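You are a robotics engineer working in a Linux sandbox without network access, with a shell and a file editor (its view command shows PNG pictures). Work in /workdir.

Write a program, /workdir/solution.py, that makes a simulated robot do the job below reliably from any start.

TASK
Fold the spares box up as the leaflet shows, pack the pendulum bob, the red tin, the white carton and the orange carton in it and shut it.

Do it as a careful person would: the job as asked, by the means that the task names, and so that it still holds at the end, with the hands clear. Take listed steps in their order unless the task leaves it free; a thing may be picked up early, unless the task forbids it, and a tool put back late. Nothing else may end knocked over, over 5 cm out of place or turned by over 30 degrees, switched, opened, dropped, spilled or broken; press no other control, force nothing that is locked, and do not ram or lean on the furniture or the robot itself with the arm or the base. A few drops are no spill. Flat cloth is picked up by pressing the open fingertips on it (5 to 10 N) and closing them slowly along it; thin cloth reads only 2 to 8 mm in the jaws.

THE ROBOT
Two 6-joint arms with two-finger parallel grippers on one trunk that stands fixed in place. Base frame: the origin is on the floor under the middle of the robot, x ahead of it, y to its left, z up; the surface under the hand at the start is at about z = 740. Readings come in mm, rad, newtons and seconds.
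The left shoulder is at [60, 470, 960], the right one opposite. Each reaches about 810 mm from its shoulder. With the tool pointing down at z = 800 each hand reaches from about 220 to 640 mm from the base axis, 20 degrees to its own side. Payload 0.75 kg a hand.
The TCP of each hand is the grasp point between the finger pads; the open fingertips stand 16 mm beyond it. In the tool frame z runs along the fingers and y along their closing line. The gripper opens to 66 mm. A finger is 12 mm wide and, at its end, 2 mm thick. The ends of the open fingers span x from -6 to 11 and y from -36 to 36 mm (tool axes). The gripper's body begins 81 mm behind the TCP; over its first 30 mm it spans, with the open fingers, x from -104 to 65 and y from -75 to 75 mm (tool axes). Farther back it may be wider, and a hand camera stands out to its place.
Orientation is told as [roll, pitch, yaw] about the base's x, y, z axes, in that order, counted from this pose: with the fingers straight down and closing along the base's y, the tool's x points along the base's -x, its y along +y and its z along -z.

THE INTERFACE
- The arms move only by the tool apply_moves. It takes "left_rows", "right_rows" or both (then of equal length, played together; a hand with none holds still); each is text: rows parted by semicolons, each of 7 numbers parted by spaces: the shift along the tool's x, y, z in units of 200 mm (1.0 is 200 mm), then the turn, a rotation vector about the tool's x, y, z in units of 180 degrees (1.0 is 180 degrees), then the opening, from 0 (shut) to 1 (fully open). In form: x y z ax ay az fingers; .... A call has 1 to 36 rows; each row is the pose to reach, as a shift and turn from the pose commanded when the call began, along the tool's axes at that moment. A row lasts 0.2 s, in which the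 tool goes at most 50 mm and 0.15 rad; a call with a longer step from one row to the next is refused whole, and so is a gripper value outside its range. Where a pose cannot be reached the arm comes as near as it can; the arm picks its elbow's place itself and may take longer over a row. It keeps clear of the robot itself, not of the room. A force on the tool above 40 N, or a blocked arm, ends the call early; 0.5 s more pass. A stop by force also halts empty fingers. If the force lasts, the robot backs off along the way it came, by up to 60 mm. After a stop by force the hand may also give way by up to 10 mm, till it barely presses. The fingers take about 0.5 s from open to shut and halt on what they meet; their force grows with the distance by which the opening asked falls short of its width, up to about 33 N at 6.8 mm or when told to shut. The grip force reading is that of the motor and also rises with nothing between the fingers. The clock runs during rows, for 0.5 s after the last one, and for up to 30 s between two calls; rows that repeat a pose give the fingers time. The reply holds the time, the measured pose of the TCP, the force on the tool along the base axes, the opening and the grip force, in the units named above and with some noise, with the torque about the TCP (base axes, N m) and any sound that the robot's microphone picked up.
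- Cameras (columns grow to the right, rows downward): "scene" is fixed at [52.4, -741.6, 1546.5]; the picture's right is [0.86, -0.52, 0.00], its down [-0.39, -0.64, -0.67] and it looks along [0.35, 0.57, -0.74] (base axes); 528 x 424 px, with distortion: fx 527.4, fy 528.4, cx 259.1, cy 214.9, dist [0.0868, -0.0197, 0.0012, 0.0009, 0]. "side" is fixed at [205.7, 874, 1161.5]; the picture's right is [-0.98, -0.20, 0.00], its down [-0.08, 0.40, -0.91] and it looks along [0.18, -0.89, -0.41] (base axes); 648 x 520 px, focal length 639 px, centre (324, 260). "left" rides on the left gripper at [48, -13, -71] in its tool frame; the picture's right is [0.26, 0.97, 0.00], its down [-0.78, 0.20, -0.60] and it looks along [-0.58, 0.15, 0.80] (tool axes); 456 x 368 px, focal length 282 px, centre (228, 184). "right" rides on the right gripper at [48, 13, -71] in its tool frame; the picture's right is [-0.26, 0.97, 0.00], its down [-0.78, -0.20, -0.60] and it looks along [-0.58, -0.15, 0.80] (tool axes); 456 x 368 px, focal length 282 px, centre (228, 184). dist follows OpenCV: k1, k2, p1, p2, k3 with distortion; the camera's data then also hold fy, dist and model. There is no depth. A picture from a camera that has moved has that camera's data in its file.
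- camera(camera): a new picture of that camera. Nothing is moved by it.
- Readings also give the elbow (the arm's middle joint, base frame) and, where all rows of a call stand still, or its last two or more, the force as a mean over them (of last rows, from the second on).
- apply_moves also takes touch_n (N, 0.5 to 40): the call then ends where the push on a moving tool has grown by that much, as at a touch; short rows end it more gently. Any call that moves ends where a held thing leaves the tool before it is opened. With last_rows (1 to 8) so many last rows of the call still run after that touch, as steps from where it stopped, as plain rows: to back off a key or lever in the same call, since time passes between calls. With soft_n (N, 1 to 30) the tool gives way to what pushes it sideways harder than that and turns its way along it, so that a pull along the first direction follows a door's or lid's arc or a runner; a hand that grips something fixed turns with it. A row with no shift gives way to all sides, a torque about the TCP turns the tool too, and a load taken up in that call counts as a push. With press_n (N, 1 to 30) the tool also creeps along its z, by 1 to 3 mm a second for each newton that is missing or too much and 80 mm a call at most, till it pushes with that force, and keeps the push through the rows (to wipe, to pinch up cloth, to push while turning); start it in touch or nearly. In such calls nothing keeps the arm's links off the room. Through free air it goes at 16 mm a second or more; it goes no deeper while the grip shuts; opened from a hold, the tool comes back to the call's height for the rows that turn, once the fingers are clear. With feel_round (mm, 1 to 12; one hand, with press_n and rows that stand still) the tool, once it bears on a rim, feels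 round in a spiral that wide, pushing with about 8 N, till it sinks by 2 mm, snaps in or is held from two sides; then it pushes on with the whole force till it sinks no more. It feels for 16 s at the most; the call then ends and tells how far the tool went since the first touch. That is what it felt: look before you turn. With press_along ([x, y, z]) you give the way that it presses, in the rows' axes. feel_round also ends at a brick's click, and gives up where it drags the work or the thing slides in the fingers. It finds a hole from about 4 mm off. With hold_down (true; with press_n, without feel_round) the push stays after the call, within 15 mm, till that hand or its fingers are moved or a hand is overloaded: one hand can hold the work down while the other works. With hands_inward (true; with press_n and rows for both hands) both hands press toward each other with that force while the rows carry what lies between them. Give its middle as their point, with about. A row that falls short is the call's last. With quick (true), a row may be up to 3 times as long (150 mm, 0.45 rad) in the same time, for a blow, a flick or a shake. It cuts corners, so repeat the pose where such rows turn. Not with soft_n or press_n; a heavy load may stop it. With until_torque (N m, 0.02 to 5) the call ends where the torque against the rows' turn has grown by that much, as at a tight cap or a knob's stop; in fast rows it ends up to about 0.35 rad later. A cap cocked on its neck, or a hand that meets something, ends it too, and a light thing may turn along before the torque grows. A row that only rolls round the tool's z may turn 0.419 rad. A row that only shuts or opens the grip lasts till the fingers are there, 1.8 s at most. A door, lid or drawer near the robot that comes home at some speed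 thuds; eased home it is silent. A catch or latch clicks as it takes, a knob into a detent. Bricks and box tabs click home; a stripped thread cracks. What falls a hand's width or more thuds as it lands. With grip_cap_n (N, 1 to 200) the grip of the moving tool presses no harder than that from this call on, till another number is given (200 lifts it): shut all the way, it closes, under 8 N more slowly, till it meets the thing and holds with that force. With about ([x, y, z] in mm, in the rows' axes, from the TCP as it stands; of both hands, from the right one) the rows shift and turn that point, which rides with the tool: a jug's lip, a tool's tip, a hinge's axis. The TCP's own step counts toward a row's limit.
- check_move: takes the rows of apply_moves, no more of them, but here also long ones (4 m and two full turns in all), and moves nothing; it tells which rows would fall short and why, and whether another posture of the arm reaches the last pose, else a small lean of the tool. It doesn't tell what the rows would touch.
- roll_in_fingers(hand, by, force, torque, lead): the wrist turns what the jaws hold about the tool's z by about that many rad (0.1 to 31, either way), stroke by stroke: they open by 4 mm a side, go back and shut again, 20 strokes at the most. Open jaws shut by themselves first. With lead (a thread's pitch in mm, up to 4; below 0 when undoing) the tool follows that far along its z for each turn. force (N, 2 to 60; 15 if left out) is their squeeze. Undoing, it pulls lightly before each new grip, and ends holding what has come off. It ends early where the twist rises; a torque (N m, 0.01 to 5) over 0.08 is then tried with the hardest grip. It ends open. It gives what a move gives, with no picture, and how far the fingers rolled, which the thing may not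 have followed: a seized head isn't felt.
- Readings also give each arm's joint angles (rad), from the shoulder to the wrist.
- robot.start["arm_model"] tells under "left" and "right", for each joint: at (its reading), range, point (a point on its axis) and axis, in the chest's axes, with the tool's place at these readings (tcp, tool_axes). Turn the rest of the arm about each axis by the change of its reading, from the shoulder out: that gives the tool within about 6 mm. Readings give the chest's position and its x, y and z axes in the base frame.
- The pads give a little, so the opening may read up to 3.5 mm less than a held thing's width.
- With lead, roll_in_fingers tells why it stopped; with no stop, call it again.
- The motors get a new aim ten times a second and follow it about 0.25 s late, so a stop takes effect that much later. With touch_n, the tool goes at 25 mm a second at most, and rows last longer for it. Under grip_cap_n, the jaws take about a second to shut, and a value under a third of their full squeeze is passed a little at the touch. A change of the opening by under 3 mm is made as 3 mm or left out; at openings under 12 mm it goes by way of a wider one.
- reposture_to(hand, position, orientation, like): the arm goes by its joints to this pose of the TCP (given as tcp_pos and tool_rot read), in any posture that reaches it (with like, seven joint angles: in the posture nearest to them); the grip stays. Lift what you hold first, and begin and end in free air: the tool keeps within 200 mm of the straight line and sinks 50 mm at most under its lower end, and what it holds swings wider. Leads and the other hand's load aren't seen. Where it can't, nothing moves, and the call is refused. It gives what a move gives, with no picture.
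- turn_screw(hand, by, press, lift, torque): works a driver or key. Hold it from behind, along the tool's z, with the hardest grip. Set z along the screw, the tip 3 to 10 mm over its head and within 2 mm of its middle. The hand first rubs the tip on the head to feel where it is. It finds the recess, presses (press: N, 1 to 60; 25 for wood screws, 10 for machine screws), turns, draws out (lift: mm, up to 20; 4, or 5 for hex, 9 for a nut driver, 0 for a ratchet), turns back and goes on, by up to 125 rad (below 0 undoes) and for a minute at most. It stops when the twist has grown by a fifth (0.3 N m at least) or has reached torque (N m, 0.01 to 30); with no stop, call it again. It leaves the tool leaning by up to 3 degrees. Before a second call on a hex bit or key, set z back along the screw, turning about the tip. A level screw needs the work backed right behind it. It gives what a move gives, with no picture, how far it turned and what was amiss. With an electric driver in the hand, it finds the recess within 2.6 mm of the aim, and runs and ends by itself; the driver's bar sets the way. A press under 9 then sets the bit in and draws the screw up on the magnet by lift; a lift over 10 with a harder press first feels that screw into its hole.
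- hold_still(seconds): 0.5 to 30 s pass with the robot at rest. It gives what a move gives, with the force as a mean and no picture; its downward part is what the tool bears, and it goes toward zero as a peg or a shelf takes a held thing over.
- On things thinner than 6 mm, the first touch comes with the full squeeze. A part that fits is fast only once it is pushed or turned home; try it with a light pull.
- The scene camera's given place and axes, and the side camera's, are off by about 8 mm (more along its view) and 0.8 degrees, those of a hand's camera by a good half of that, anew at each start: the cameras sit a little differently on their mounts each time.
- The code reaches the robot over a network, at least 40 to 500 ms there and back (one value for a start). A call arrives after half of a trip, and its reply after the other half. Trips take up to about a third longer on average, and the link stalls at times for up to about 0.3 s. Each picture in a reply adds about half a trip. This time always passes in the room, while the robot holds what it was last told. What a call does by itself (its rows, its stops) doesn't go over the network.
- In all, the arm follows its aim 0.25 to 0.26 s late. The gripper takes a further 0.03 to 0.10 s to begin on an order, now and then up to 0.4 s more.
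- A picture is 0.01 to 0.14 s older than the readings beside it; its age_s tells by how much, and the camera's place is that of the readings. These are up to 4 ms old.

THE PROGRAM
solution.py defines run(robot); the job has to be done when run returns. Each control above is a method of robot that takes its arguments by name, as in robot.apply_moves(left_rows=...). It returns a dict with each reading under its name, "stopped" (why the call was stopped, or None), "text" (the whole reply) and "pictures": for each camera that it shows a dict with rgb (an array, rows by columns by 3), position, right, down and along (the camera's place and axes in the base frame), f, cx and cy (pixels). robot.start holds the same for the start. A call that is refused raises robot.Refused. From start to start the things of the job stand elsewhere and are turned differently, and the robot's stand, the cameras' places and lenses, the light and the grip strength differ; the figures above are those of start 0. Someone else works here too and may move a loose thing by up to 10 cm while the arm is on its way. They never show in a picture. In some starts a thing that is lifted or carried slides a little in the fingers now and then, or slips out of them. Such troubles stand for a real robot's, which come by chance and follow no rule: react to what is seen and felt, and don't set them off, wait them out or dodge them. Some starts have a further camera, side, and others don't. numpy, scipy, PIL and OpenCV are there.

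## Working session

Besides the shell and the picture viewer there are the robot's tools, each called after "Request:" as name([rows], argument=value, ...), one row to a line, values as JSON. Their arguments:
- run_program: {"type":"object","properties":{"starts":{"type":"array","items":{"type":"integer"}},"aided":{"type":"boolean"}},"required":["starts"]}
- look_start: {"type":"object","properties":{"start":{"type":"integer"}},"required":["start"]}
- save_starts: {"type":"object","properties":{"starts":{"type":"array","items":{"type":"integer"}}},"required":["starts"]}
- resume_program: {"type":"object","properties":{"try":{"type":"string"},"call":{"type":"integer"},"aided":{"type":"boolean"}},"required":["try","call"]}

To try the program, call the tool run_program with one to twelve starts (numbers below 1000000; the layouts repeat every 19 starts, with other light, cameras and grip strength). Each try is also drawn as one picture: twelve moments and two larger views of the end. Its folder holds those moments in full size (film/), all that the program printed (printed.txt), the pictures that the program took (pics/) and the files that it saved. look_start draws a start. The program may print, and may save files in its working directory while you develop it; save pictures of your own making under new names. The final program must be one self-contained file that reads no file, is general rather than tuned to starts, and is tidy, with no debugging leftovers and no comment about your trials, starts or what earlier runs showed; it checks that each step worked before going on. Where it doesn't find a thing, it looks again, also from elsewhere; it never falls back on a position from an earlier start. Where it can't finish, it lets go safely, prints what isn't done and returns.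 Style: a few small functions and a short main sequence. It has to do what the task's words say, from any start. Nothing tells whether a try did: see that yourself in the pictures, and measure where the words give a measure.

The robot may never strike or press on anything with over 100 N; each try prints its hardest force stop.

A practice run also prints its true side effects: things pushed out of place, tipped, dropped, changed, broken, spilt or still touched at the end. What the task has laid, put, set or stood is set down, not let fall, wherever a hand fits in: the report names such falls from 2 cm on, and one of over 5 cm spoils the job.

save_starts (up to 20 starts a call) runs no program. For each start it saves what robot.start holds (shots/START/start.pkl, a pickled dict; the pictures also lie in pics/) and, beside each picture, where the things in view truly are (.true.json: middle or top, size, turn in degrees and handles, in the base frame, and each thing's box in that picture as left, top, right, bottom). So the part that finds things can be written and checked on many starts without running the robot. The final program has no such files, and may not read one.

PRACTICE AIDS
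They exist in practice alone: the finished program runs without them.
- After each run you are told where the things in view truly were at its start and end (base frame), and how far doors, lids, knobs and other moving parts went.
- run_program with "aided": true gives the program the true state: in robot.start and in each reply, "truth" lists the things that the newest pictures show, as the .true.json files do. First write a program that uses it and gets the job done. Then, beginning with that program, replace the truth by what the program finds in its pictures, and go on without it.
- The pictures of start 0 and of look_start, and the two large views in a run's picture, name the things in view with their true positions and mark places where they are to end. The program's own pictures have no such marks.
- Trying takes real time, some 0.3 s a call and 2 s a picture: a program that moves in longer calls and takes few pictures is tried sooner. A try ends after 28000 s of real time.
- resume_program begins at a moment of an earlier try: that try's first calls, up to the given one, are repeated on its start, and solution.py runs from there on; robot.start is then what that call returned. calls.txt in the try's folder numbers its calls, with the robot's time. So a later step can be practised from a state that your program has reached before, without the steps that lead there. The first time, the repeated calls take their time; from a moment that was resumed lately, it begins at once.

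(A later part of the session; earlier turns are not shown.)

```bash
cd /workdir && sed -n 1230,1651p solution.py
```

```text
def lift_inner_wall(job):
    for _ in range(6):
        if job.box.angles["inner wall"] + job.box.angles["wall top"] > 9:
            return
        place_box(job, BACK_EARS)
        pinch_up(Straddle(job.right, job.box, "inner wall"), 4)
        job.see(job.right, 60, {"inner wall": (0, 12, 32)})
    raise Stuck("the front could not be lifted")


def true_side(arm, pin, box, name):
    """Push a side that has sprung outward upright again with the shut fingers."""
    start, point = box.angles[name], (np.sign(PANELS[name].crease[0]) * 134, 45)
    out = arm.out_to(put(box.frames()[name], (*point, 0)))

    def spot(bend, clear=0, lift=0, push=0):
        T = box.bent({name: bend}).frames()[name]
        return hand(put(T, (*point, -8.5 - clear)) + R[:, 2] * 18 + Z * lift, R, 0, 0, T[:3, 2] * push)
    for slant, toward, yaw in product(range(0, 46, 9), (out, -X), (90, 120, 60, 150, 30, 180, 0)):
        R = aimed(turn(Z, yaw) @ out, lean(toward, slant))
        way = [spot(bend, push=1.5) for bend in np.linspace(start, 94, 5)]
        if arm.reaches(spot(start, 16, 60), spot(start, 16), *way[::2], spot(78, 0, 70)):
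            break
    arm.travel(spot(start, 12, 60))
    arm.move(spot(start, 12), spot(start), step=20)
    pin.bear(arm, way)
    pin.bear(arm, [spot(bend) for bend in np.linspace(94, 78, 5)])
    arm.move(spot(78, 2, 30), spot(78, 2, 70), free=True)


class Front:
    """A hand at the front wall, its fingers closing across it."""

    def __init__(self, arm, box, *trial):
        self.box, strains = box, {}
        for self.outer in (1, -1):
            strains[self.outer] = arm.strain(self.spot(*trial))
        self.outer = min(strains, key=strains.get)

    def spot(self, place, finger, width, slant, aside, push=(0, 0)):
        """The Spot with the outer (+1) or inner (-1) fingertip at a place, given as v and height."""
        v = self.box.along(0, 1, 0)
        R = aimed(self.outer * v, turn(v, -aside) @ lean(-v, slant))
        return hand(self.box.at(0, *place), R, max(width - 1.6, 0) / GAP, finger * self.outer, self.box.along(0, *push))


def scoop_front(arm, pin, box):
    """Scoop the front up by its raised edge and stand it up."""
    spot = Front(arm, box, (88, 85), 1, 36, 28, 15).spot

    def rising(bend, push=1):
        c, s = cos_sin(bend)
        push *= np.interp(bend, (15, 40, 90), (6, 4, 3))
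        below = np.interp(bend, (5, 45), (8, 17))
        return spot((86.5 + 102 * c - below * np.interp(bend, (60, 90), (0.5, -0.1)), max(102 * s - below, 1)), 1, 36, 28, bend / 6, (-push, 0))
    arm.travel(spot((195, 70), 1, 36, 28, 0))
    arm.move(spot((195, 10), 1, 36, 28, 0), spot((195, 1), 1, 36, 28, 0), spot((195, 1), 1, 36, 28, 0, (0, -1)), step=14)
    pin.bear(arm, [spot((185, 1), 1, 36, 28, 0, (-2, -1)), rising(5)], step=4)
    pin.bear(arm, [rising(bend) for bend in (5, 5.5, 6, 7, 8, 9, 10.5, 12, *range(14, 97, 2))])
    pin.bear(arm, [rising(bend, 0) for bend in range(90, 45, -8)])
    arm.move(spot((160, 125), 1, 36, 28, 8), free=True)


def crease_top(arm, box, depth):
    """Clamp the inner wall and the wall's narrow top flat between the jaws, take them down to the table and bend them over together."""
    front = Front(arm, box, (133, 3), -1, 5, 0, 0)
    start = box.angles["front wall"] + 0.47 * (box.angles["wall top"] + box.angles["inner wall"]) - 8

    def sleeve(bend, width, depth=depth, press=0):
        return front.spot(vec(86.5, 1.5) + 49 * vec(*cos_sin(bend)) - depth * vec(*cos_sin(60)), 0, width, 30, 0, (0, -press))

    def tilted(tilt, press=0):
        return front.spot((133.5, CARD), -1, 4.6, -tilt, 0, (0, -press))._replace(grip=0)
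    arm.travel(sleeve(start, 54, -70))
    arm.move(sleeve(start, 54), sleeve(start, 30), sleeve(start, 14), *[sleeve(start, 0)] * 3, step=14)
    arm.move(*[sleeve(start * (1 - t), 0, depth + t * (1 - depth), 9 * t * t) for t in np.linspace(0, 1, 10)])
    if arm.tip(front.outer)[2] > TABLE + 7:
        arm.move(sleeve(start / 2, 0), sleeve(start, 0), *[sleeve(start, 54)] * 3, sleeve(start, 54, -70), step=14, free=True)
        return False
    arm.move(*[tilted(-30, 9)] * 3, *[tilted(tilt, 11) for tilt in (-15, 0, 12, 24, 33)], spin=3)
    clamped = 1.2 < arm.width < 4.5 and arm.read("grasp_force") > 8
    arm.rig.robot.hold_still(seconds=20)
    arm.move(tilted(0), front.spot((123, 15), -1, 30, 0, 0), spin=4, free=True)
    arm.move(front.spot((121, 105), -1, 30, 0, 0), free=True)
    return clamped


def roll_front(arm, pin, box):
    """Stand the front wall up, roll the inner wall over the ears with the inner finger, and squeeze it home; false if that finger catches its edge."""
    front = Front(arm, box, (88, 85), 1, 36, 28, 8)

    def spot(place, finger, width, slant, push=(0, 0)):
        return front.spot(place, finger, width, slant, 8, push)

    def rolling(bend, ahead):
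        c, s = cos_sin(bend)
        v, z = vec(80, 53) + 36 * vec(-s, c) + 1.5 * vec(c, s)
        slant = np.interp(bend, (90, 130), (34, 0))
        return spot((v, z - ahead), -1, (88 - v) / cos_sin(slant)[0], slant, (0, -6 * s))

    def standing(bend, push=0, back=0, lift=0, width=64):
        c, s = cos_sin(bend)
        corner = vec(86.5 + back, 1.5 + lift) + 49 * vec(c, s) + 1.5 * vec(s, -c)
        slant = np.interp(bend, (30, 80), (42, 54))
        return spot(np.maximum(corner - 10 * vec(*cos_sin(max(bend, 48))), 2), 1, width, slant, (-push, 0))
    start = max(box.angles["front wall"] - 6, 8)
    arm.travel(standing(start, 0, 24, 90))
    arm.move(standing(start, 0, 24), standing(start, 0, 8), step=14)
    pin.bear(arm, [standing(bend, np.interp(bend, (start, start + 12, 86), (0, 6, 3))) for bend in np.linspace(start, 86, 26)])
    pin.bear(arm, [standing(86, 3, width=54), spot((54, 74), -1, 49, 42, (-2, 0)), spot((48, 62), -1, 53, 38, (-2, -1))], step=4, spin=3)
    if arm.read("grasp_force") > 8:
        arm.move(*map(standing, (86, 86, 70, 55, 40)), standing(40, 0, 24), standing(40, 0, 24, 90), step=14, free=True)
        return False
    bend, ahead = 90, 0
    for _ in range(14):
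        height = put(inv(box.T), arm.tip(-front.outer))[2]
        reached = 90 + np.arcsin(np.clip((54 - height) / 36, 0, 1)) / DEG
        if height < 24:
            break
        ahead = np.clip(ahead + (3 if reached < bend - 4 else -1), 0, 14)
        bend = reached + 12
        pin.bear(arm, [rolling(bend, ahead)], step=5, spin=3)
    squeeze_front(arm, front)
    return True


def squeeze_front(arm, front):
    """Squeeze the rolled wall shut, low down; then ease the grip and press down, so that the tabs slip into their slots."""
    def spot(v, height, width, press=0):
        return front.spot((v, height), 1, width, 0, 8, (0, -press))
    wide = arm.width + 6
    arm.move(spot(90, 16, wide), spot(90, 6, wide, 2), step=4)
    arm.move(*[spot(88, 6, width) for width in (*np.arange(wide, 12, -3.5), 0, 0, 0, 0, 0)])
    arm.move(*[spot(88, 6, 0, press) for press in (0, 0, 0, 0, 8, 14, 14, 14, 14, 0)], grip_cap_n=6)
    arm.move(spot(89, 7, 10), *[spot(100, 10, 40)] * 2, step=3)
    arm.move(spot(110, 110, 60), free=True, grip_cap_n=200)


def press_home(arm, box):
    """Press on the front wall's top, which drives the tabs into their slots."""
    def spot(lift, press=0):
        return hand(box.at(0, 82, 53 + lift), R, 0.6, 0, -Z * press)
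    for slant, flip in product((0, 10, 20), (1, -1)):
        R = aimed(flip * box.along(1, 0, 0), lean(box.along(0, -1, 0), slant))
        if arm.strain(spot(50), spot(-15)) < 2:
            break
    arm.travel(spot(50))
    arm.move(spot(8), spot(0, 4), spot(-2, 12), spot(-2, 20), spot(-2, 20), step=10)
    arm.move(spot(0), spot(50), free=True)


def stand_front(job):
    """Bend the front wall up from the base."""
    for _ in range(3):
        lift_inner_wall(job)
        place_box(job, FRONT)
        with Pin(job.right, job.box, -35, 30) as pin:
            job.see(job.left, 90)
            scoop_front(job.left, pin, job.box)
        job.see(job.left, 90, {"front wall": (0, 42, 60), "inner wall": (0, 14, 34)})
        if job.box.angles["front wall"] > 25:
            return
    raise Stuck("the front wall could not be raised")


def bend_top(job):
    """Bend the front wall's narrow top over."""
    for depth in (4, -1, 2):
        place_box(job, ROLLING)
        job.see(job.left, 90)
        if crease_top(job.left, job.box, depth):
            return job.see(job.left, 90, {"front wall": (6, 13, 20), "wall top": (56, 64, 68), "inner wall": (8, 13, 18)})
        job.see(job.left, 90, {"front wall": (0, 36, 48), "wall top": (0, 8, 64), "inner wall": (0, 14, 34)})
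    raise Stuck("the front wall's top could not be bent")


def front_stands(job):
    """The front wall stays up only once the inner wall is down."""
    job.see(job.left, 60, {"front wall": (10, 89, 90), "wall top": (50, 82, 82), "inner wall": (10, 98, 98)})
    return job.box.angles["front wall"] > 82


def roll_in(job):
    """Set the sides upright and roll the inner wall in; true if the front wall then stands."""
    job.rig.heard = ""
    place_box(job, ROLLING)
    with Pin(job.right, job.box, -35, 30) as pin:
        job.see(job.left, 90)
        for name in ("left side", "right side"):
            if job.box.angles[name] < 83:
                true_side(job.left, pin, job.box, name)
                job.see(job.left, 90, {name: (70, 84, 94)})
        rolled = roll_front(job.left, pin, job.box)
    if not rolled:
        job.see(job.left, 90, {"front wall": (10, 36, 48)})
    return rolled and front_stands(job)


def latch_front(job):
    """Press and squeeze the front wall until its tabs have clicked; false if it springs open instead."""
    for _ in range(3):
        press_home(job.left, job.box)
        if not front_stands(job) or "click" in job.rig.heard:
            break
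        front = Front(job.left, job.box, (88, 85), 1, 36, 28, 8)
        job.left.travel(front.spot((90, 90), 1, 34, 0, 8))
        squeeze_front(job.left, front)
        if not front_stands(job):
            break
    return job.box.angles["front wall"] > 82


def fold_front(job):
    stand_front(job)
    bend_top(job)
    if not any(roll_in(job) and latch_front(job) for _ in range(5)):
        raise Stuck("the inner wall could not be rolled in")
    square = dict.fromkeys(["left side", "right side", "left front ear", "right front ear", "front wall"], 89.3)
    job.know(job.box.bent({**square, "wall top": 82, "inner wall": 97}))


TIPPING = [(14, 0), (28, 0), (42, 0), (56, 0), (70, 0), (84, 0), (92, 0), (92, 6), (84, 0), (70, 0), (56, 0), (42, 0), (28, 0), (14, 0), (0, 0)]


def raise_lid(job):
    """Tip the box onto its back and forward again, which leaves the back wall and the lid raised."""
    for _ in range(4):
        place_box(job, FRONT)
        with Hold(job.right, job.box, "front wall", -5) as hold:
            for tilt, press in TIPPING:
                job.right.move(hold.spot(tilt=tilt, press=press), spin=4)
            job.know(job.box.bent({"back wall": 30, "lid": 12}))
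        job.see(job.right, -120, {"back wall": (0, 30, 52), "lid": (0, 12, 32)})
        if job.box.angles["back wall"] + job.box.angles["lid"] > 28:
            return
    raise Stuck("the lid could not be raised")


def twist_tab(arm, box, name, point, aslant, goal, rise):
    """Grip a wing or the flap at a point and twist it far round, so that it springs back square; the lid is let rise meanwhile."""
    start = box.angles[name]

    def spot(bend, width, back=0, lift=0):
        up = rise * max(bend, 0) / goal
        T = box.bent({name: bend, "back wall": box.angles["back wall"] + up, "lid": box.angles["lid"] + 0.7 * up}).frames()[name]
        pointing = T[:3, :3] @ turn(Z, slant) @ Y
        return hand(put(T, (*point, CARD / 2)) - back * pointing + Z * lift, aimed(flip * T[:3, 2], pointing), width / GAP)
    for slant, flip in product(aslant * vec(1, 0.7, 1.3, 0.4, 0), (1, -1)):
        way = [spot(bend, 0) for bend in np.linspace(start, goal, 24)]
        if arm.reaches(spot(start, 40, 40, 40), spot(start, 40, 40), *way):
            break
    arm.travel(spot(start, 40, 40, 40), spot(start, 40, 40))
    arm.move(spot(start, 40), *[spot(start, 0)] * 4, step=14)
    end = start
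    if 0.8 < arm.width < 6:
        arm.move(*way, spin=7.5)
        arm.rig.robot.hold_still(seconds=30)
        end = 0.55 * goal - 3
        arm.move(*[spot(bend, 0) for bend in np.linspace(goal - 7, end, 10)], spin=7.5)
    arm.move(*[spot(end, 26)] * 2, spin=7.5)
    arm.move(spot(end, 26, 50), free=True)


TABS = {"left lid wing": ((365, -55), (114, -268), 15, 165, 23), "right lid wing": ((385, -55), (-114, -268), -20, 165, 0),
        "lid flap": ((372, -55), (20, -324), -25, 142, -1.7)}


def fold_tabs(job):
    """Fold the lid's wings and flap, and draw the box to where it is packed."""
    lid = {"back wall": (0, 28, 52), "lid": (0, 13, 32)}
    with Hold(job.left, job.box, "front wall", 20) as hold:
        for name, (place, point, aslant, goal, rise) in TABS.items():
            square = 0.55 * goal
            job.know(Box(hold.drag(place), job.box.angles))
            job.see(job.right, -200)
            for _ in range(3):
                if job.box.angles[name] < square - 12:
                    twist_tab(job.right, job.box, name, point, aslant, goal, rise)
                    job.see(job.right, -200, {name: (-10, square, 110), **lid})
            if job.box.angles[name] < square - 12:
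                raise Stuck(f"the {name} is not folded")
        job.right.rest()
        job.know(Box(hold.drag(PACKING), job.box.angles))
    job.see(job.left, 0)


class Lid:
    """Spots at which the right hand pushes the lid and the left one steadies the box or tucks the flap in."""

    def __init__(self, job):
        self.box, self.u, self.v = job.box, job.box.along(1, 0, 0), job.box.along(0, 1, 0)
        self.flip = min((1, -1), key=lambda flip: job.left.strain(hand(self.box.at(0, 84, 48), aimed(flip * self.v, lean(-self.v, 45)), 0)))

    def push(self, wall, lid, along, pitch, force=0, clear=0):
        """Two fingertips on the lid's back, so far along it, with the back wall and the lid at these angles."""
        T = self.box.bent({"back wall": wall, "lid": lid}).frames()["lid"]
        R = max((aimed(flip * self.u, lean(self.v, 90 - pitch)) for flip in (1, -1)), key=lambda axes: axes[2, 0])
        return hand(put(T, (0, -135.7 - along, -4 - clear)), R, 0.3, 0, T[:3, 2] * force)

    def steady(self, back=0, push=(0, 0)):
        """The fingers astride the front wall's outer edge."""
        R = aimed(self.flip * self.v, turn(Z, 15) @ lean(-self.v, 45))
        return hand(self.box.at(0, 83.5, 47.5) - back * R[:, 2], R, 11 / GAP, 0, self.box.along(0, *push))

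    def tuck(self, lid, flap, force=0, clear=0):
        """A fingertip on the flap's face."""
        T = self.box.bent({"back wall": 90, "lid": lid, "lid flap": flap}).frames()["lid flap"]
        return hand(put(T, (0, -325, -clear)), aimed(self.flip * self.v, lean(-self.v, 36)), 0, -self.flip, -self.v * force)


def steady_box(arm, lid):
    arm.travel(lid.steady(60), stay=True)
    arm.move(lid.steady(10), lid.steady(), lid.steady(0, (0, -6)), lid.steady(0, (-2, -10)), step=10)


def come_behind(arm, lid, spot):
    """Bring the pushing hand to a Spot from behind the lid."""
    arm.travel(spot._replace(T=frame(-70 * lid.v + 15 * Z) @ spot.T))
    arm.move(spot, step=14)


def prop_lid(job, more):
    """Push the lid far over by its end, so that it stays steep enough for the hand to get at its hinge."""
    left, right, lid = job.left, job.right, Lid(job)
    start, goal = vec(job.box.angles["back wall"], job.box.angles["lid"]), vec(78 + more, 52 + more / 2)

    def spot(share, clear=0):
        wall, top = start + share * (goal - start)
        return lid.push(wall, top, 122, max((wall + top) / 2 - 15, 20), 1.5 * (clear == 0), clear)
    steady_box(left, lid)
    come_behind(right, lid, spot(0, 12))
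    right.move(*[spot(share) for share in np.linspace(0, 1, 12)], step=10)
    job.rig.robot.hold_still(seconds=30)
    right.move(*[spot(share, 2) for share in np.linspace(1, 0.3, 8)], spot(0.15, 20), step=10)
    right.move(spot(0, 20)._replace(T=frame(-70 * lid.v + 15 * Z) @ spot(0, 20).T), free=True)
    left.move(lid.steady(), lid.steady(18), lid.steady(60), step=10, free=True)
    job.know(job.box.bent({"back wall": 45, "lid": 35}))
    left.rest()


def shut_lid(job):
    """Push the back wall up, then the lid over, steering the flap inside the front wall; false if the lid does not go down."""
    left, right, lid = job.left, job.right, Lid(job)
    wall, top = job.box.angles["back wall"], job.box.angles["lid"]
    steady_box(left, lid)
    come_behind(right, lid, lid.push(wall, top, 26, np.clip(wall + top - 40, 28, 36), clear=12))
    for way in [push for push in PUSHES if push[0] > wall + 8]:
        right.move(lid.push(*way), step=8)
    left.move(lid.steady(), lid.steady(18), step=10)
    job.rig.move({right: [lid.push(90, 66, 92, 60, 3)], left: [lid.tuck(68, 80, 0, 20)]}, step=4)
    left.move(lid.tuck(68, 80), lid.tuck(68, 124, 4), step=4)
    down = (71, 74, 77, 80)
    job.rig.move({right: [lid.push(90, angle, 92, 60, 4) for angle in down], left: [lid.tuck(angle, 122, 4) for angle in down]}, step=4)
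    left.move(lid.tuck(78, 90, 0, 30), raised(lid.tuck(78, 90, 0, 60), TABLE + 130), step=8, free=True)
    right.move(lid.push(90, 86, 92, 60, 5), step=4)
    for force in range(5, 26, 4):
        right.move(lid.push(90, 90, 92, 60, force), step=4)
        height = right.tip()[2] - TABLE
        if height < 51.5 or height > 66 and force > 5:
            break
    job.rig.robot.hold_still(seconds=10)
    right.move(lid.push(90, 90, 92, 60), lid.push(90, 90, 92, 60, 0, 10), step=4)
    right.move(lid.push(90, 90, 92, 60, 0, 90), free=True)
    left.rest()
    return height < 58


PUSHES = [(58, 36, 24, 36, 2), (75, 34, 20, 38, 4), (90, 36, 20, 42, 6), (90, 44, 24, 45, 6), (90, 50, 42, 50, 5), (90, 58, 55, 55, 4),
          (90, 58, 75, 58, 3), (90, 60, 95, 60, 3), (90, 62, 92, 60, 3)]


def shut(job):
    def slope():
        return job.box.angles["back wall"] + job.box.angles["lid"]
    job.see(job.right, -100)
    for attempt in range(6):
        if slope() < 64:
            prop_lid(job, min(5 * attempt, 10))
            job.see(job.right, -100, {"back wall": (10, 40, 64), "lid": (10, 30, 64)})
            continue
        down = shut_lid(job)
        job.see(job.right, 0, {"back wall": (20, 88 if down else 52, 90), "lid": (20, 92 if down else 54, 95)})
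        if down and slope() > 165:
            return job.right.rest()
    raise Stuck("the lid is not shut")


def fold_sides(job):
    job.see(job.right, -30)
    place_box(job, FAR_SIDE)
    calibrate_arms(job)
    fold_side(job, "left side", FAR_SIDE, 146)
    fold_side(job, "right side", NEAR_SIDE, 139)


def fold_all_ears(job):
    place_box(job, BACK_EARS)
    fold_ears(job, "back", job.right, Pin(job.left, job.box, 60, 40), -70)
    lift_inner_wall(job)
    place_box(job, FRONT)
    fold_ears(job, "front", job.left, Pin(job.right, job.box, -35, 30), 90)


STEPS = [find_blank, clear_table, fold_sides, fold_all_ears, fold_front, raise_lid, fold_tabs, pack, shut]


def let_go(rig):
    for arm in (rig.left, rig.right):
        loose = Spot(arm.pose, max(arm.grip, min(arm.width / GAP + 0.2, 1)))
        arm.move(loose, loose, raised(loose, rig.headroom + 30), step=20, free=True)


def run(robot):
    job = Job(robot)
    for number, step in enumerate(STEPS):
        try:
            step(job)
        except (Stuck, robot.Refused) as reason:
            print(f"Stopped, as {reason}. Not done:", ", ".join(left.__name__.replace("_", " ") for left in STEPS[number:]))
            return let_go(job.rig)
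    print("The box is folded, packed and shut.")
```

Request:
run_program(starts=[263,265,266,267,268,269,270,271,272,273,274,275])

```text
start 263: the program ran to its end; ended at 1943 s after 799 calls; force stops 0; side effects: none; picture: runs/139_start263/film.png
truly, at the start (base frame, mm): spares box middle [394.0, -163.0, 741.0], turned -168.0 degrees; pendulum bob middle [548.0, 117.0, 749.0], turned 132.0 degrees; spares box inside top [394.0, -164.0, 743.0], turned -168.0 degrees; red tin middle [449.0, 138.0, 749.0], turned -91.0 degrees; white carton middle [246.0, 304.0, 749.0], turned 67.0 degrees; orange carton middle [352.0, 101.0, 750.0], turned 75.0 degrees; pendulum spider middle [402.0, 330.0, 765.0], turned -92.0 degrees; spares box right front ear middle [262.0, -75.0, 741.0], turned to -0.0 degrees (shut 90.0, open 0.0); spares box front wall middle [371.0, -54.0, 741.0], turned to -0.0 degrees (shut 90.0, open 0.0); spares box wall top middle [365.0, -26.0, 741.0], turned to -0.0 degrees (shut 90.0, open 0.0); spares box inner wall middle [360.0, 0.0, 741.0], turned to 0.0 degrees (shut 90.0, open 0.0); spares box right side middle [285.0, -186.0, 741.0], turned to 0.0 degrees (shut 90.0, open 0.0); spares box left front ear middle [480.0, -30.0, 741.0], turned to -0.0 degrees (shut 90.0, open 0.0); spares box right back ear middle [308.0, -294.0, 741.0], turned to 0.0 degrees (shut 90.0, open 0.0); spares box left side middle [503.0, -140.0, 741.0], turned to 0.0 degrees (shut 90.0, open 0.0); gilt bezel ring middle [570.0, 395.0, 748.0], turned -90.0 degrees
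truly, at the end (base frame, mm): spares box middle [361.0, 49.0, 741.0], turned -178.0 degrees; pendulum bob middle [329.0, 79.0, 752.0], turned -2.0 degrees; spares box inside top [362.0, 48.0, 743.0], turned -178.0 degrees; red tin middle [394.0, 91.0, 752.0], turned -83.0 degrees; white carton middle [404.0, 17.0, 752.0], turned 91.0 degrees; orange carton middle [329.0, 6.0, 753.0], turned 93.0 degrees; pendulum spider middle [402.0, 330.0, 765.0], turned -92.0 degrees; yellow carton middle [260.0, -635.0, 750.0], turned -10.0 degrees; green carton middle [400.0, -640.0, 749.0], turned 7.0 degrees; hour two tile middle [460.0, 570.0, 745.0], turned -95.0 degrees; spares box wall top middle [359.0, 133.0, 791.0], turned to 84.5 degrees (shut 90.0, open 0.0); gilt bezel ring middle [570.0, 395.0, 748.0], turned -90.0 degrees; spares box front wall middle [359.0, 136.0, 766.0], turned to 89.4 degrees (shut 90.0, open 0.0); spares box right front ear middle [302.0, 131.0, 766.0], turned to 89.6 degrees (shut 90.0, open 0.0); spares box inner wall middle [359.0, 129.0, 767.0], turned to 94.6 degrees (shut 90.0, open 0.0); spares box lid flap middle [359.0, 125.0, 769.0], turned to 86.5 degrees (shut 90.0, open 0.0)
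truly, parts that move: spares box right front ear turns from 90 (shut) to 0 (open) degrees: -0 at the start, -14.1 to 151.9 on the way, 89.6 at the end; spares box front wall turns from 90 (shut) to 0 (open) degrees: -0 at the start, -0.6 to 90.5 on the way, 89.4 at the end; spares box wall top turns from 90 (shut) to 0 (open) degrees: -0 at the start, -0 to 109.1 on the way, 84.5 at the end; spares box inner wall turns from 90 (shut) to 0 (open) degrees: 0 at the start, 0 to 108.8 on the way, 94.6 at the end; spares box right side turns from 90 (shut) to 0 (open) degrees: 0 at the start, 0 to 141.3 on the way, 89.6 at the end; spares box left front ear turns from 90 (shut) to 0 (open) degrees: -0 at the start, -8 to 154.5 on the way, 89.6 at the end; spares box right back ear turns from 90 (shut) to 0 (open) degrees: 0 at the start, -14.1 to 152.2 on the way, 89.4 at the end; spares box left side turns from 90 (shut) to 0 (open) degrees: 0 at the start, 0 to 138.4 on the way, 89.6 at the end
The box is folded, packed and shut.

start 265: the program ran to its end; ended at 2076 s after 809 calls; force stops 0; side effects: none; picture: runs/139_start265/film.png
truly, at the start (base frame, mm): spares box middle [360.0, -235.0, 741.0], turned 157.0 degrees; pendulum bob middle [233.0, 64.0, 749.0], turned 21.0 degrees; spares box inside top [359.0, -237.0, 743.0], turned 157.0 degrees; red tin middle [616.0, 44.0, 749.0], turned -175.0 degrees; white carton middle [247.0, 325.0, 749.0], turned 75.0 degrees; orange carton middle [515.0, 66.0, 750.0], turned -93.0 degrees; spares box front wall middle [404.0, -133.0, 741.0], turned to -0.0 degrees (shut 90.0, open 0.0); spares box wall top middle [415.0, -108.0, 741.0], turned to -0.0 degrees (shut 90.0, open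 0.0); spares box inner wall middle [426.0, -82.0, 741.0], turned to 0.0 degrees (shut 90.0, open 0.0); spares box right front ear middle [302.0, -88.0, 741.0], turned to -0.0 degrees (shut 90.0, open 0.0); spares box left front ear middle [506.0, -176.0, 741.0], turned to -0.0 degrees (shut 90.0, open 0.0); spares box right side middle [258.0, -191.0, 741.0], turned to 0.0 degrees (shut 90.0, open 0.0); spares box left side middle [462.0, -279.0, 741.0], turned to 0.0 degrees (shut 90.0, open 0.0); spares box back wall middle [315.0, -338.0, 741.0], turned to -0.0 degrees (shut 90.0, open 0.0); spares box leaflet middle [632.0, -272.0, 873.0], turned -93.0 degrees; spares box right back ear middle [214.0, -293.0, 741.0], turned to 0.0 degrees (shut 90.0, open 0.0)
truly, at the end (base frame, mm): spares box middle [373.0, 39.0, 741.0], turned 179.0 degrees; pendulum bob middle [341.0, 72.0, 752.0], turned 0.0 degrees; spares box inside top [373.0, 37.0, 743.0], turned 179.0 degrees; red tin middle [410.0, 79.0, 752.0], turned 162.0 degrees; white carton middle [415.0, 4.0, 752.0], turned 90.0 degrees; orange carton middle [339.0, -2.0, 753.0], turned -91.0 degrees; pendulum spider middle [402.0, 330.0, 765.0], turned -92.0 degrees; yellow carton middle [260.0, -635.0, 750.0], turned -10.0 degrees; green carton middle [400.0, -640.0, 749.0], turned 7.0 degrees; gilt bezel ring middle [570.0, 395.0, 748.0], turned -90.0 degrees; spares box wall top middle [374.0, 123.0, 791.0], turned to 88.4 degrees (shut 90.0, open 0.0); spares box right front ear middle [316.0, 123.0, 766.0], turned to 89.6 degrees (shut 90.0, open 0.0); spares box front wall middle [374.0, 126.0, 766.0], turned to 89.4 degrees (shut 90.0, open 0.0); spares box lid flap middle [374.0, 114.0, 774.0],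 turned to 88.0 degrees (shut 90.0, open 0.0); spares box inner wall middle [374.0, 119.0, 767.0], turned to 90.7 degrees (shut 90.0, open 0.0); spares box left front ear middle [431.0, 122.0, 766.0], turned to 89.6 degrees (shut 90.0, open 0.0)
truly, parts that move: spares box front wall turns from 90 (shut) to 0 (open) degrees: -0 at the start, -0.7 to 90.8 on the way, 89.4 at the end; spares box wall top turns from 90 (shut) to 0 (open) degrees: -0 at the start, -0.4 to 106.9 on the way, 88.4 at the end; spares box inner wall turns from 90 (shut) to 0 (open) degrees: 0 at the start, 0 to 107.5 on the way, 90.7 at the end; spares box right front ear turns from 90 (shut) to 0 (open) degrees: -0 at the start, -6.1 to 152.4 on the way, 89.6 at the end; spares box left front ear turns from 90 (shut) to 0 (open) degrees: -0 at the start, -13.8 to 154.1 on the way, 89.6 at the end; spares box right side turns from 90 (shut) to 0 (open) degrees: 0 at the start, 0 to 137.5 on the way, 89.5 at the end; spares box left side turns from 90 (shut) to 0 (open) degrees: 0 at the start, 0 to 141.2 on the way, 89.5 at the end; spares box back wall turns from 90 (shut) to 0 (open) degrees: -0 at the start, -0.2 to 90.5 on the way, 87.3 at the end
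The box is folded, packed and shut.

start 266: the program ran to its end; ended at 2310 s after 796 calls; force stops 0; side effects: none; picture: runs/139_start266/film.png
truly, at the start (base frame, mm): spares box middle [402.0, -218.0, 741.0], turned -168.0 degrees; pendulum bob middle [257.0, 120.0, 749.0], turned -18.0 degrees; spares box inside top [402.0, -220.0, 743.0], turned -168.0 degrees; red tin middle [537.0, -63.0, 749.0], turned -157.0 degrees; white carton middle [275.0, 397.0, 749.0], turned 56.0 degrees; orange carton middle [395.0, 53.0, 750.0], turned -81.0 degrees; spares box right front ear middle [269.0, -132.0, 741.0], turned to -0.0 degrees (shut 90.0, open 0.0); spares box front wall middle [378.0, -109.0, 741.0], turned to -0.0 degrees (shut 90.0, open 0.0); spares box right side middle [293.0, -242.0, 741.0], turned to 0.0 degrees (shut 90.0, open 0.0); spares box wall top middle [372.0, -82.0, 741.0], turned to -0.0 degrees (shut 90.0, open 0.0); spares box inner wall middle [366.0, -55.0, 741.0], turned to 0.0 degrees (shut 90.0, open 0.0); pendulum spider middle [402.0, 330.0, 765.0], turned -92.0 degrees; spares box left front ear middle [486.0, -85.0, 741.0], turned to -0.0 degrees (shut 90.0, open 0.0); spares box right back ear middle [317.0, -350.0, 741.0], turned to 0.0 degrees (shut 90.0, open 0.0); spares box left side middle [510.0, -194.0, 741.0], turned to 0.0 degrees (shut 90.0, open 0.0); spares box back wall middle [425.0, -327.0, 741.0], turned to -0.0 degrees (shut 90.0, open 0.0)
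truly, at the end (base frame, mm): spares box middle [370.0, 45.0, 741.0], turned -179.0 degrees; pendulum bob middle [336.0, 82.0, 752.0], turned 3.0 degrees; spares box inside top [371.0, 44.0, 743.0], turned -179.0 degrees; red tin middle [404.0, 90.0, 752.0], turned -108.0 degrees; white carton middle [414.0, 10.0, 752.0], turned -89.0 degrees; orange carton middle [339.0, 8.0, 753.0], turned -89.0 degrees; pendulum spider middle [402.0, 330.0, 765.0], turned -92.0 degrees; yellow carton middle [260.0, -635.0, 750.0], turned -10.0 degrees; green carton middle [400.0, -640.0, 749.0], turned 7.0 degrees; hour two tile middle [460.0, 570.0, 745.0], turned -95.0 degrees; spares box wall top middle [369.0, 129.0, 790.0], turned to 90.9 degrees (shut 90.0, open 0.0); gilt bezel ring middle [570.0, 395.0, 748.0], turned -90.0 degrees; spares box right front ear middle [312.0, 128.0, 766.0], turned to 89.6 degrees (shut 90.0, open 0.0); spares box front wall middle [369.0, 132.0, 766.0], turned to 89.4 degrees (shut 90.0, open 0.0); spares box inner wall middle [370.0, 125.0, 766.0], turned to 88.2 degrees (shut 90.0, open 0.0); spares box lid flap middle [370.0, 121.0, 764.0], turned to 87.8 degrees (shut 90.0, open 0.0)
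truly, parts that move: spares box right front ear turns from 90 (shut) to 0 (open) degrees: -0 at the start, -11.2 to 152.6 on the way, 89.6 at the end; spares box front wall turns from 90 (shut) to 0 (open) degrees: -0 at the start, -0.3 to 91.2 on the way, 89.4 at the end; spares box right side turns from 90 (shut) to 0 (open) degrees: 0 at the start, 0 to 139.9 on the way, 89.5 at the end; spares box wall top turns from 90 (shut) to 0 (open) degrees: -0 at the start, -0.2 to 107.2 on the way, 90.9 at the end; spares box inner wall turns from 90 (shut) to 0 (open) degrees: 0 at the start, 0 to 109.3 on the way, 88.2 at the end; spares box left front ear turns from 90 (shut) to 0 (open) degrees: -0 at the start, -16.4 to 159.1 on the way, 89.6 at the end; spares box right back ear turns from 90 (shut) to 0 (open) degrees: 0 at the start, -11.2 to 153 on the way, 89.6 at the end; spares box left side turns from 90 (shut) to 0 (open) degrees: 0 at the start, 0 to 141.9 on the way, 89.5 at the end
The box is folded, packed and shut.

start 267: the program ran to its end; ended at 1964 s after 804 calls; force stops 1, the hardest at 40 N; side effects: none; picture: runs/139_start267/film.png
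truly, at the start (base frame, mm): spares box middle [284.0, -177.0, 741.0], turned 170.0 degrees; pendulum bob middle [260.0, 118.0, 749.0], turned 139.0 degrees; spares box inside top [284.0, -179.0, 743.0], turned 170.0 degrees; red tin middle [515.0, 25.0, 749.0], turned 68.0 degrees; white carton middle [407.0, 439.0, 749.0], turned -94.0 degrees; orange carton middle [442.0, 173.0, 750.0], turned 11.0 degrees; spares box front wall middle [303.0, -67.0, 741.0], turned to -0.0 degrees (shut 90.0, open 0.0); spares box wall top middle [308.0, -40.0, 741.0], turned to -0.0 degrees (shut 90.0, open 0.0); spares box left front ear middle [413.0, -86.0, 741.0], turned to -0.0 degrees (shut 90.0, open 0.0); spares box inner wall middle [313.0, -13.0, 741.0], turned to -0.0 degrees (shut 90.0, open 0.0); spares box left side middle [393.0, -196.0, 741.0], turned to 0.0 degrees (shut 90.0, open 0.0); spares box right front ear middle [194.0, -47.0, 741.0], turned to -0.0 degrees (shut 90.0, open 0.0); pendulum spider middle [402.0, 330.0, 765.0], turned -92.0 degrees; spares box right side middle [174.0, -158.0, 741.0], turned to 0.0 degrees (shut 90.0, open 0.0); spares box back wall middle [265.0, -287.0, 741.0], turned to -0.0 degrees (shut 90.0, open 0.0); spares box left back ear middle [374.0, -305.0, 741.0], turned to 0.0 degrees (shut 90.0, open 0.0)
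truly, at the end (base frame, mm): spares box middle [369.0, 44.0, 741.0], turned 180.0 degrees; pendulum bob middle [337.0, 78.0, 752.0], turned -178.0 degrees; spares box inside top [369.0, 42.0, 743.0], turned 180.0 degrees; red tin middle [404.0, 83.0, 752.0], turned 56.0 degrees; white carton middle [411.0, 7.0, 752.0], turned -90.0 degrees; orange carton middle [336.0, 2.0, 753.0], turned -91.0 degrees; pendulum spider middle [402.0, 330.0, 765.0], turned -92.0 degrees; yellow carton middle [260.0, -635.0, 750.0], turned -10.0 degrees; green carton middle [400.0, -640.0, 749.0], turned 7.0 degrees; hour two tile middle [460.0, 570.0, 745.0], turned -95.0 degrees; gilt bezel ring middle [570.0, 395.0, 748.0], turned -90.0 degrees; spares box wall top middle [369.0, 127.0, 791.0], turned to 87.8 degrees (shut 90.0, open 0.0); spares box right front ear middle [311.0, 127.0, 766.0], turned to 89.6 degrees (shut 90.0, open 0.0); spares box front wall middle [369.0, 131.0, 766.0], turned to 89.4 degrees (shut 90.0, open 0.0); spares box inner wall middle [369.0, 123.0, 767.0], turned to 91.4 degrees (shut 90.0, open 0.0); spares box left front ear middle [426.0, 127.0, 766.0], turned to 89.6 degrees (shut 90.0, open 0.0)
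truly, parts that move: spares box front wall turns from 90 (shut) to 0 (open) degrees: -0 at the start, -0.7 to 90.6 on the way, 89.4 at the end; spares box wall top turns from 90 (shut) to 0 (open) degrees: -0 at the start, -0 to 107.3 on the way, 87.8 at the end; spares box left front ear turns from 90 (shut) to 0 (open) degrees: -0 at the start, -8.2 to 155.1 on the way, 89.6 at the end; spares box inner wall turns from 90 (shut) to 0 (open) degrees: -0 at the start, -0 to 107.9 on the way, 91.4 at the end; spares box left side turns from 90 (shut) to 0 (open) degrees: 0 at the start, 0 to 138.5 on the way, 89.5 at the end; spares box right front ear turns from 90 (shut) to 0 (open) degrees: -0 at the start, -11.9 to 152.2 on the way, 89.6 at the end; spares box right side turns from 90 (shut) to 0 (open) degrees: 0 at the start, 0 to 140.2 on the way, 89.5 at the end; spares box back wall turns from 90 (shut) to 0 (open) degrees: -0 at the start, -0.2 to 90.5 on the way, 87.3 at the end
The box is folded, packed and shut.

start 268: the program ran to its end; ended at 2172 s after 791 calls; force stops 0; side effects: none; picture: runs/139_start268/film.png
truly, at the start (base frame, mm): spares box middle [366.0, -196.0, 741.0], turned 145.0 degrees; pendulum bob middle [309.0, 168.0, 749.0], turned -81.0 degrees; spares box inside top [365.0, -198.0, 743.0], turned 145.0 degrees; red tin middle [414.0, 107.0, 749.0], turned -20.0 degrees; white carton middle [368.0, 372.0, 749.0], turned 79.0 degrees; orange carton middle [664.0, 173.0, 750.0], turned -105.0 degrees; spares box right side middle [275.0, -133.0, 741.0], turned to 0.0 degrees (shut 90.0, open 0.0); spares box right front ear middle [339.0, -41.0, 741.0], turned to -0.0 degrees (shut 90.0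, open 0.0); spares box front wall middle [429.0, -105.0, 741.0], turned to -0.0 degrees (shut 90.0, open 0.0); spares box wall top middle [445.0, -82.0, 741.0], turned to -0.0 degrees (shut 90.0, open 0.0); spares box inner wall middle [461.0, -59.0, 741.0], turned to -0.0 degrees (shut 90.0, open 0.0); spares box right back ear middle [212.0, -224.0, 741.0], turned to 0.0 degrees (shut 90.0, open 0.0); spares box back wall middle [303.0, -288.0, 741.0], turned to -0.0 degrees (shut 90.0, open 0.0); pendulum spider middle [452.0, 380.0, 765.0], turned -92.0 degrees; spares box left side middle [457.0, -260.0, 741.0], turned to 0.0 degrees (shut 90.0, open 0.0); spares box left front ear middle [521.0, -167.0, 741.0], turned to -0.0 degrees (shut 90.0, open 0.0)
truly, at the end (base frame, mm): spares box middle [364.0, 53.0, 741.0], turned -179.0 degrees; pendulum bob middle [328.0, 87.0, 752.0], turned -177.0 degrees; spares box inside top [364.0, 51.0, 743.0], turned -179.0 degrees; red tin middle [396.0, 96.0, 752.0], turned -17.0 degrees; white carton middle [409.0, 21.0, 752.0], turned 91.0 degrees; orange carton middle [334.0, 10.0, 753.0], turned -90.0 degrees; yellow carton middle [310.0, -585.0, 750.0], turned -10.0 degrees; pendulum spider middle [452.0, 380.0, 765.0], turned -92.0 degrees; green carton middle [450.0, -590.0, 749.0], turned 7.0 degrees; spares box wall top middle [363.0, 137.0, 790.0], turned to 91.4 degrees (shut 90.0, open 0.0); spares box front wall middle [363.0, 140.0, 766.0], turned to 89.4 degrees (shut 90.0, open 0.0); spares box right front ear middle [306.0, 136.0, 766.0], turned to 89.6 degrees (shut 90.0, open 0.0); spares box lid flap middle [364.0, 128.0, 774.0], turned to 88.0 degrees (shut 90.0, open 0.0); spares box inner wall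 middle [364.0, 133.0, 766.0], turned to 87.7 degrees (shut 90.0, open 0.0); spares box left front ear middle [421.0, 137.0, 766.0], turned to 89.6 degrees (shut 90.0, open 0.0); hour two tile middle [510.0, 620.0, 745.0], turned -95.0 degrees
truly, parts that move: spares box right side turns from 90 (shut) to 0 (open) degrees: 0 at the start, 0 to 139.3 on the way, 89.5 at the end; spares box right front ear turns from 90 (shut) to 0 (open) degrees: -0 at the start, -9.9 to 153.6 on the way, 89.6 at the end; spares box front wall turns from 90 (shut) to 0 (open) degrees: -0 at the start, -0.4 to 90.6 on the way, 89.4 at the end; spares box wall top turns from 90 (shut) to 0 (open) degrees: -0 at the start, -0 to 108.7 on the way, 91.4 at the end; spares box inner wall turns from 90 (shut) to 0 (open) degrees: -0 at the start, -0 to 109.2 on the way, 87.7 at the end; spares box right back ear turns from 90 (shut) to 0 (open) degrees: 0 at the start, -9.9 to 149.7 on the way, 89.4 at the end; spares box back wall turns from 90 (shut) to 0 (open) degrees: -0 at the start, -0.3 to 90.5 on the way, 87.3 at the end; spares box left side turns from 90 (shut) to 0 (open) degrees: 0 at the start, 0 to 139 on the way, 89.5 at the end
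The box is folded, packed and shut.

start 269: the program ran to its end; ended at 2243 s after 906 calls; force stops 0; side effects: none; picture: runs/139_start269/film.png
truly, at the start (base frame, mm): spares box middle [390.0, -164.0, 741.0], turned 164.0 degrees; pendulum bob middle [472.0, 149.0, 749.0], turned -8.0 degrees; spares box inside top [390.0, -165.0, 743.0], turned 164.0 degrees; red tin middle [422.0, 54.0, 749.0], turned -123.0 degrees; white carton middle [388.0, 319.0, 749.0], turned -88.0 degrees; orange carton middle [637.0, 106.0, 750.0], turned -164.0 degrees; pendulum spider middle [452.0, 330.0, 765.0], turned -92.0 degrees; spares box right side middle [283.0, -133.0, 741.0], turned to 0.0 degrees (shut 90.0, open 0.0); spares box right front ear middle [314.0, -25.0, 741.0], turned to -0.0 degrees (shut 90.0, open 0.0); spares box front wall middle [421.0, -57.0, 741.0], turned to -0.0 degrees (shut 90.0, open 0.0); spares box inner wall middle [436.0, -3.0, 741.0], turned to 0.0 degrees (shut 90.0, open 0.0); spares box right back ear middle [253.0, -240.0, 741.0], turned to 0.0 degrees (shut 90.0, open 0.0); spares box back wall middle [360.0, -271.0, 741.0], turned to -0.0 degrees (shut 90.0, open 0.0); spares box wall top middle [428.0, -30.0, 741.0], turned to -0.0 degrees (shut 90.0, open 0.0); spares box left side middle [497.0, -194.0, 741.0], turned to 0.0 degrees (shut 90.0, open 0.0); spares box left front ear middle [528.0, -86.0, 741.0], turned to -0.0 degrees (shut 90.0, open 0.0)
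truly, at the end (base frame, mm): spares box middle [368.0, 39.0, 741.0], turned 180.0 degrees; pendulum bob middle [336.0, 71.0, 752.0], turned -30.0 degrees; spares box inside top [368.0, 37.0, 743.0], turned 180.0 degrees; red tin middle [402.0, 81.0, 752.0], turned -120.0 degrees; white carton middle [411.0, 8.0, 752.0], turned -89.0 degrees; orange carton middle [338.0, -5.0, 753.0], turned 91.0 degrees; yellow carton middle [310.0, -635.0, 750.0], turned -10.0 degrees; pendulum spider middle [452.0, 330.0, 765.0], turned -92.0 degrees; green carton middle [450.0, -640.0, 749.0], turned 7.0 degrees; spares box wall top middle [369.0, 122.0, 791.0], turned to 90.5 degrees (shut 90.0, open 0.0); spares box right front ear middle [311.0, 123.0, 766.0], turned to 89.6 degrees (shut 90.0, open 0.0); spares box front wall middle [369.0, 126.0, 766.0], turned to 89.4 degrees (shut 90.0, open 0.0); spares box lid flap middle [369.0, 114.0, 773.0], turned to 87.9 degrees (shut 90.0, open 0.0); spares box inner wall middle [369.0, 119.0, 766.0], turned to 88.6 degrees (shut 90.0, open 0.0); spares box left front ear middle [426.0, 122.0, 766.0], turned to 89.6 degrees (shut 90.0, open 0.0); gilt bezel ring middle [620.0, 395.0, 748.0], turned -90.0 degrees
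truly, parts that move: spares box right side turns from 90 (shut) to 0 (open) degrees: 0 at the start, 0 to 137.5 on the way, 89.5 at the end; spares box right front ear turns from 90 (shut) to 0 (open) degrees: -0 at the start, -6 to 151.9 on the way, 89.6 at the end; spares box front wall turns from 90 (shut) to 0 (open) degrees: -0 at the start, -0.2 to 91.3 on the way, 89.4 at the end; spares box inner wall turns from 90 (shut) to 0 (open) degrees: 0 at the start, 0 to 109 on the way, 88.6 at the end; spares box right back ear turns from 90 (shut) to 0 (open) degrees: 0 at the start, -6 to 151.6 on the way, 89.4 at the end; spares box back wall turns from 90 (shut) to 0 (open) degrees: -0 at the start, -0.3 to 90.5 on the way, 87.3 at the end; spares box wall top turns from 90 (shut) to 0 (open) degrees: -0 at the start, -0 to 109.9 on the way, 90.5 at the end; spares box left side turns from 90 (shut) to 0 (open) degrees: 0 at the start, 0 to 139.9 on the way, 89.5 at the end
The box is folded, packed and shut.

start 270: the program ran to its end; ended at 2091 s after 771 calls; force stops 0; side effects: none; picture: runs/139_start270/film.png
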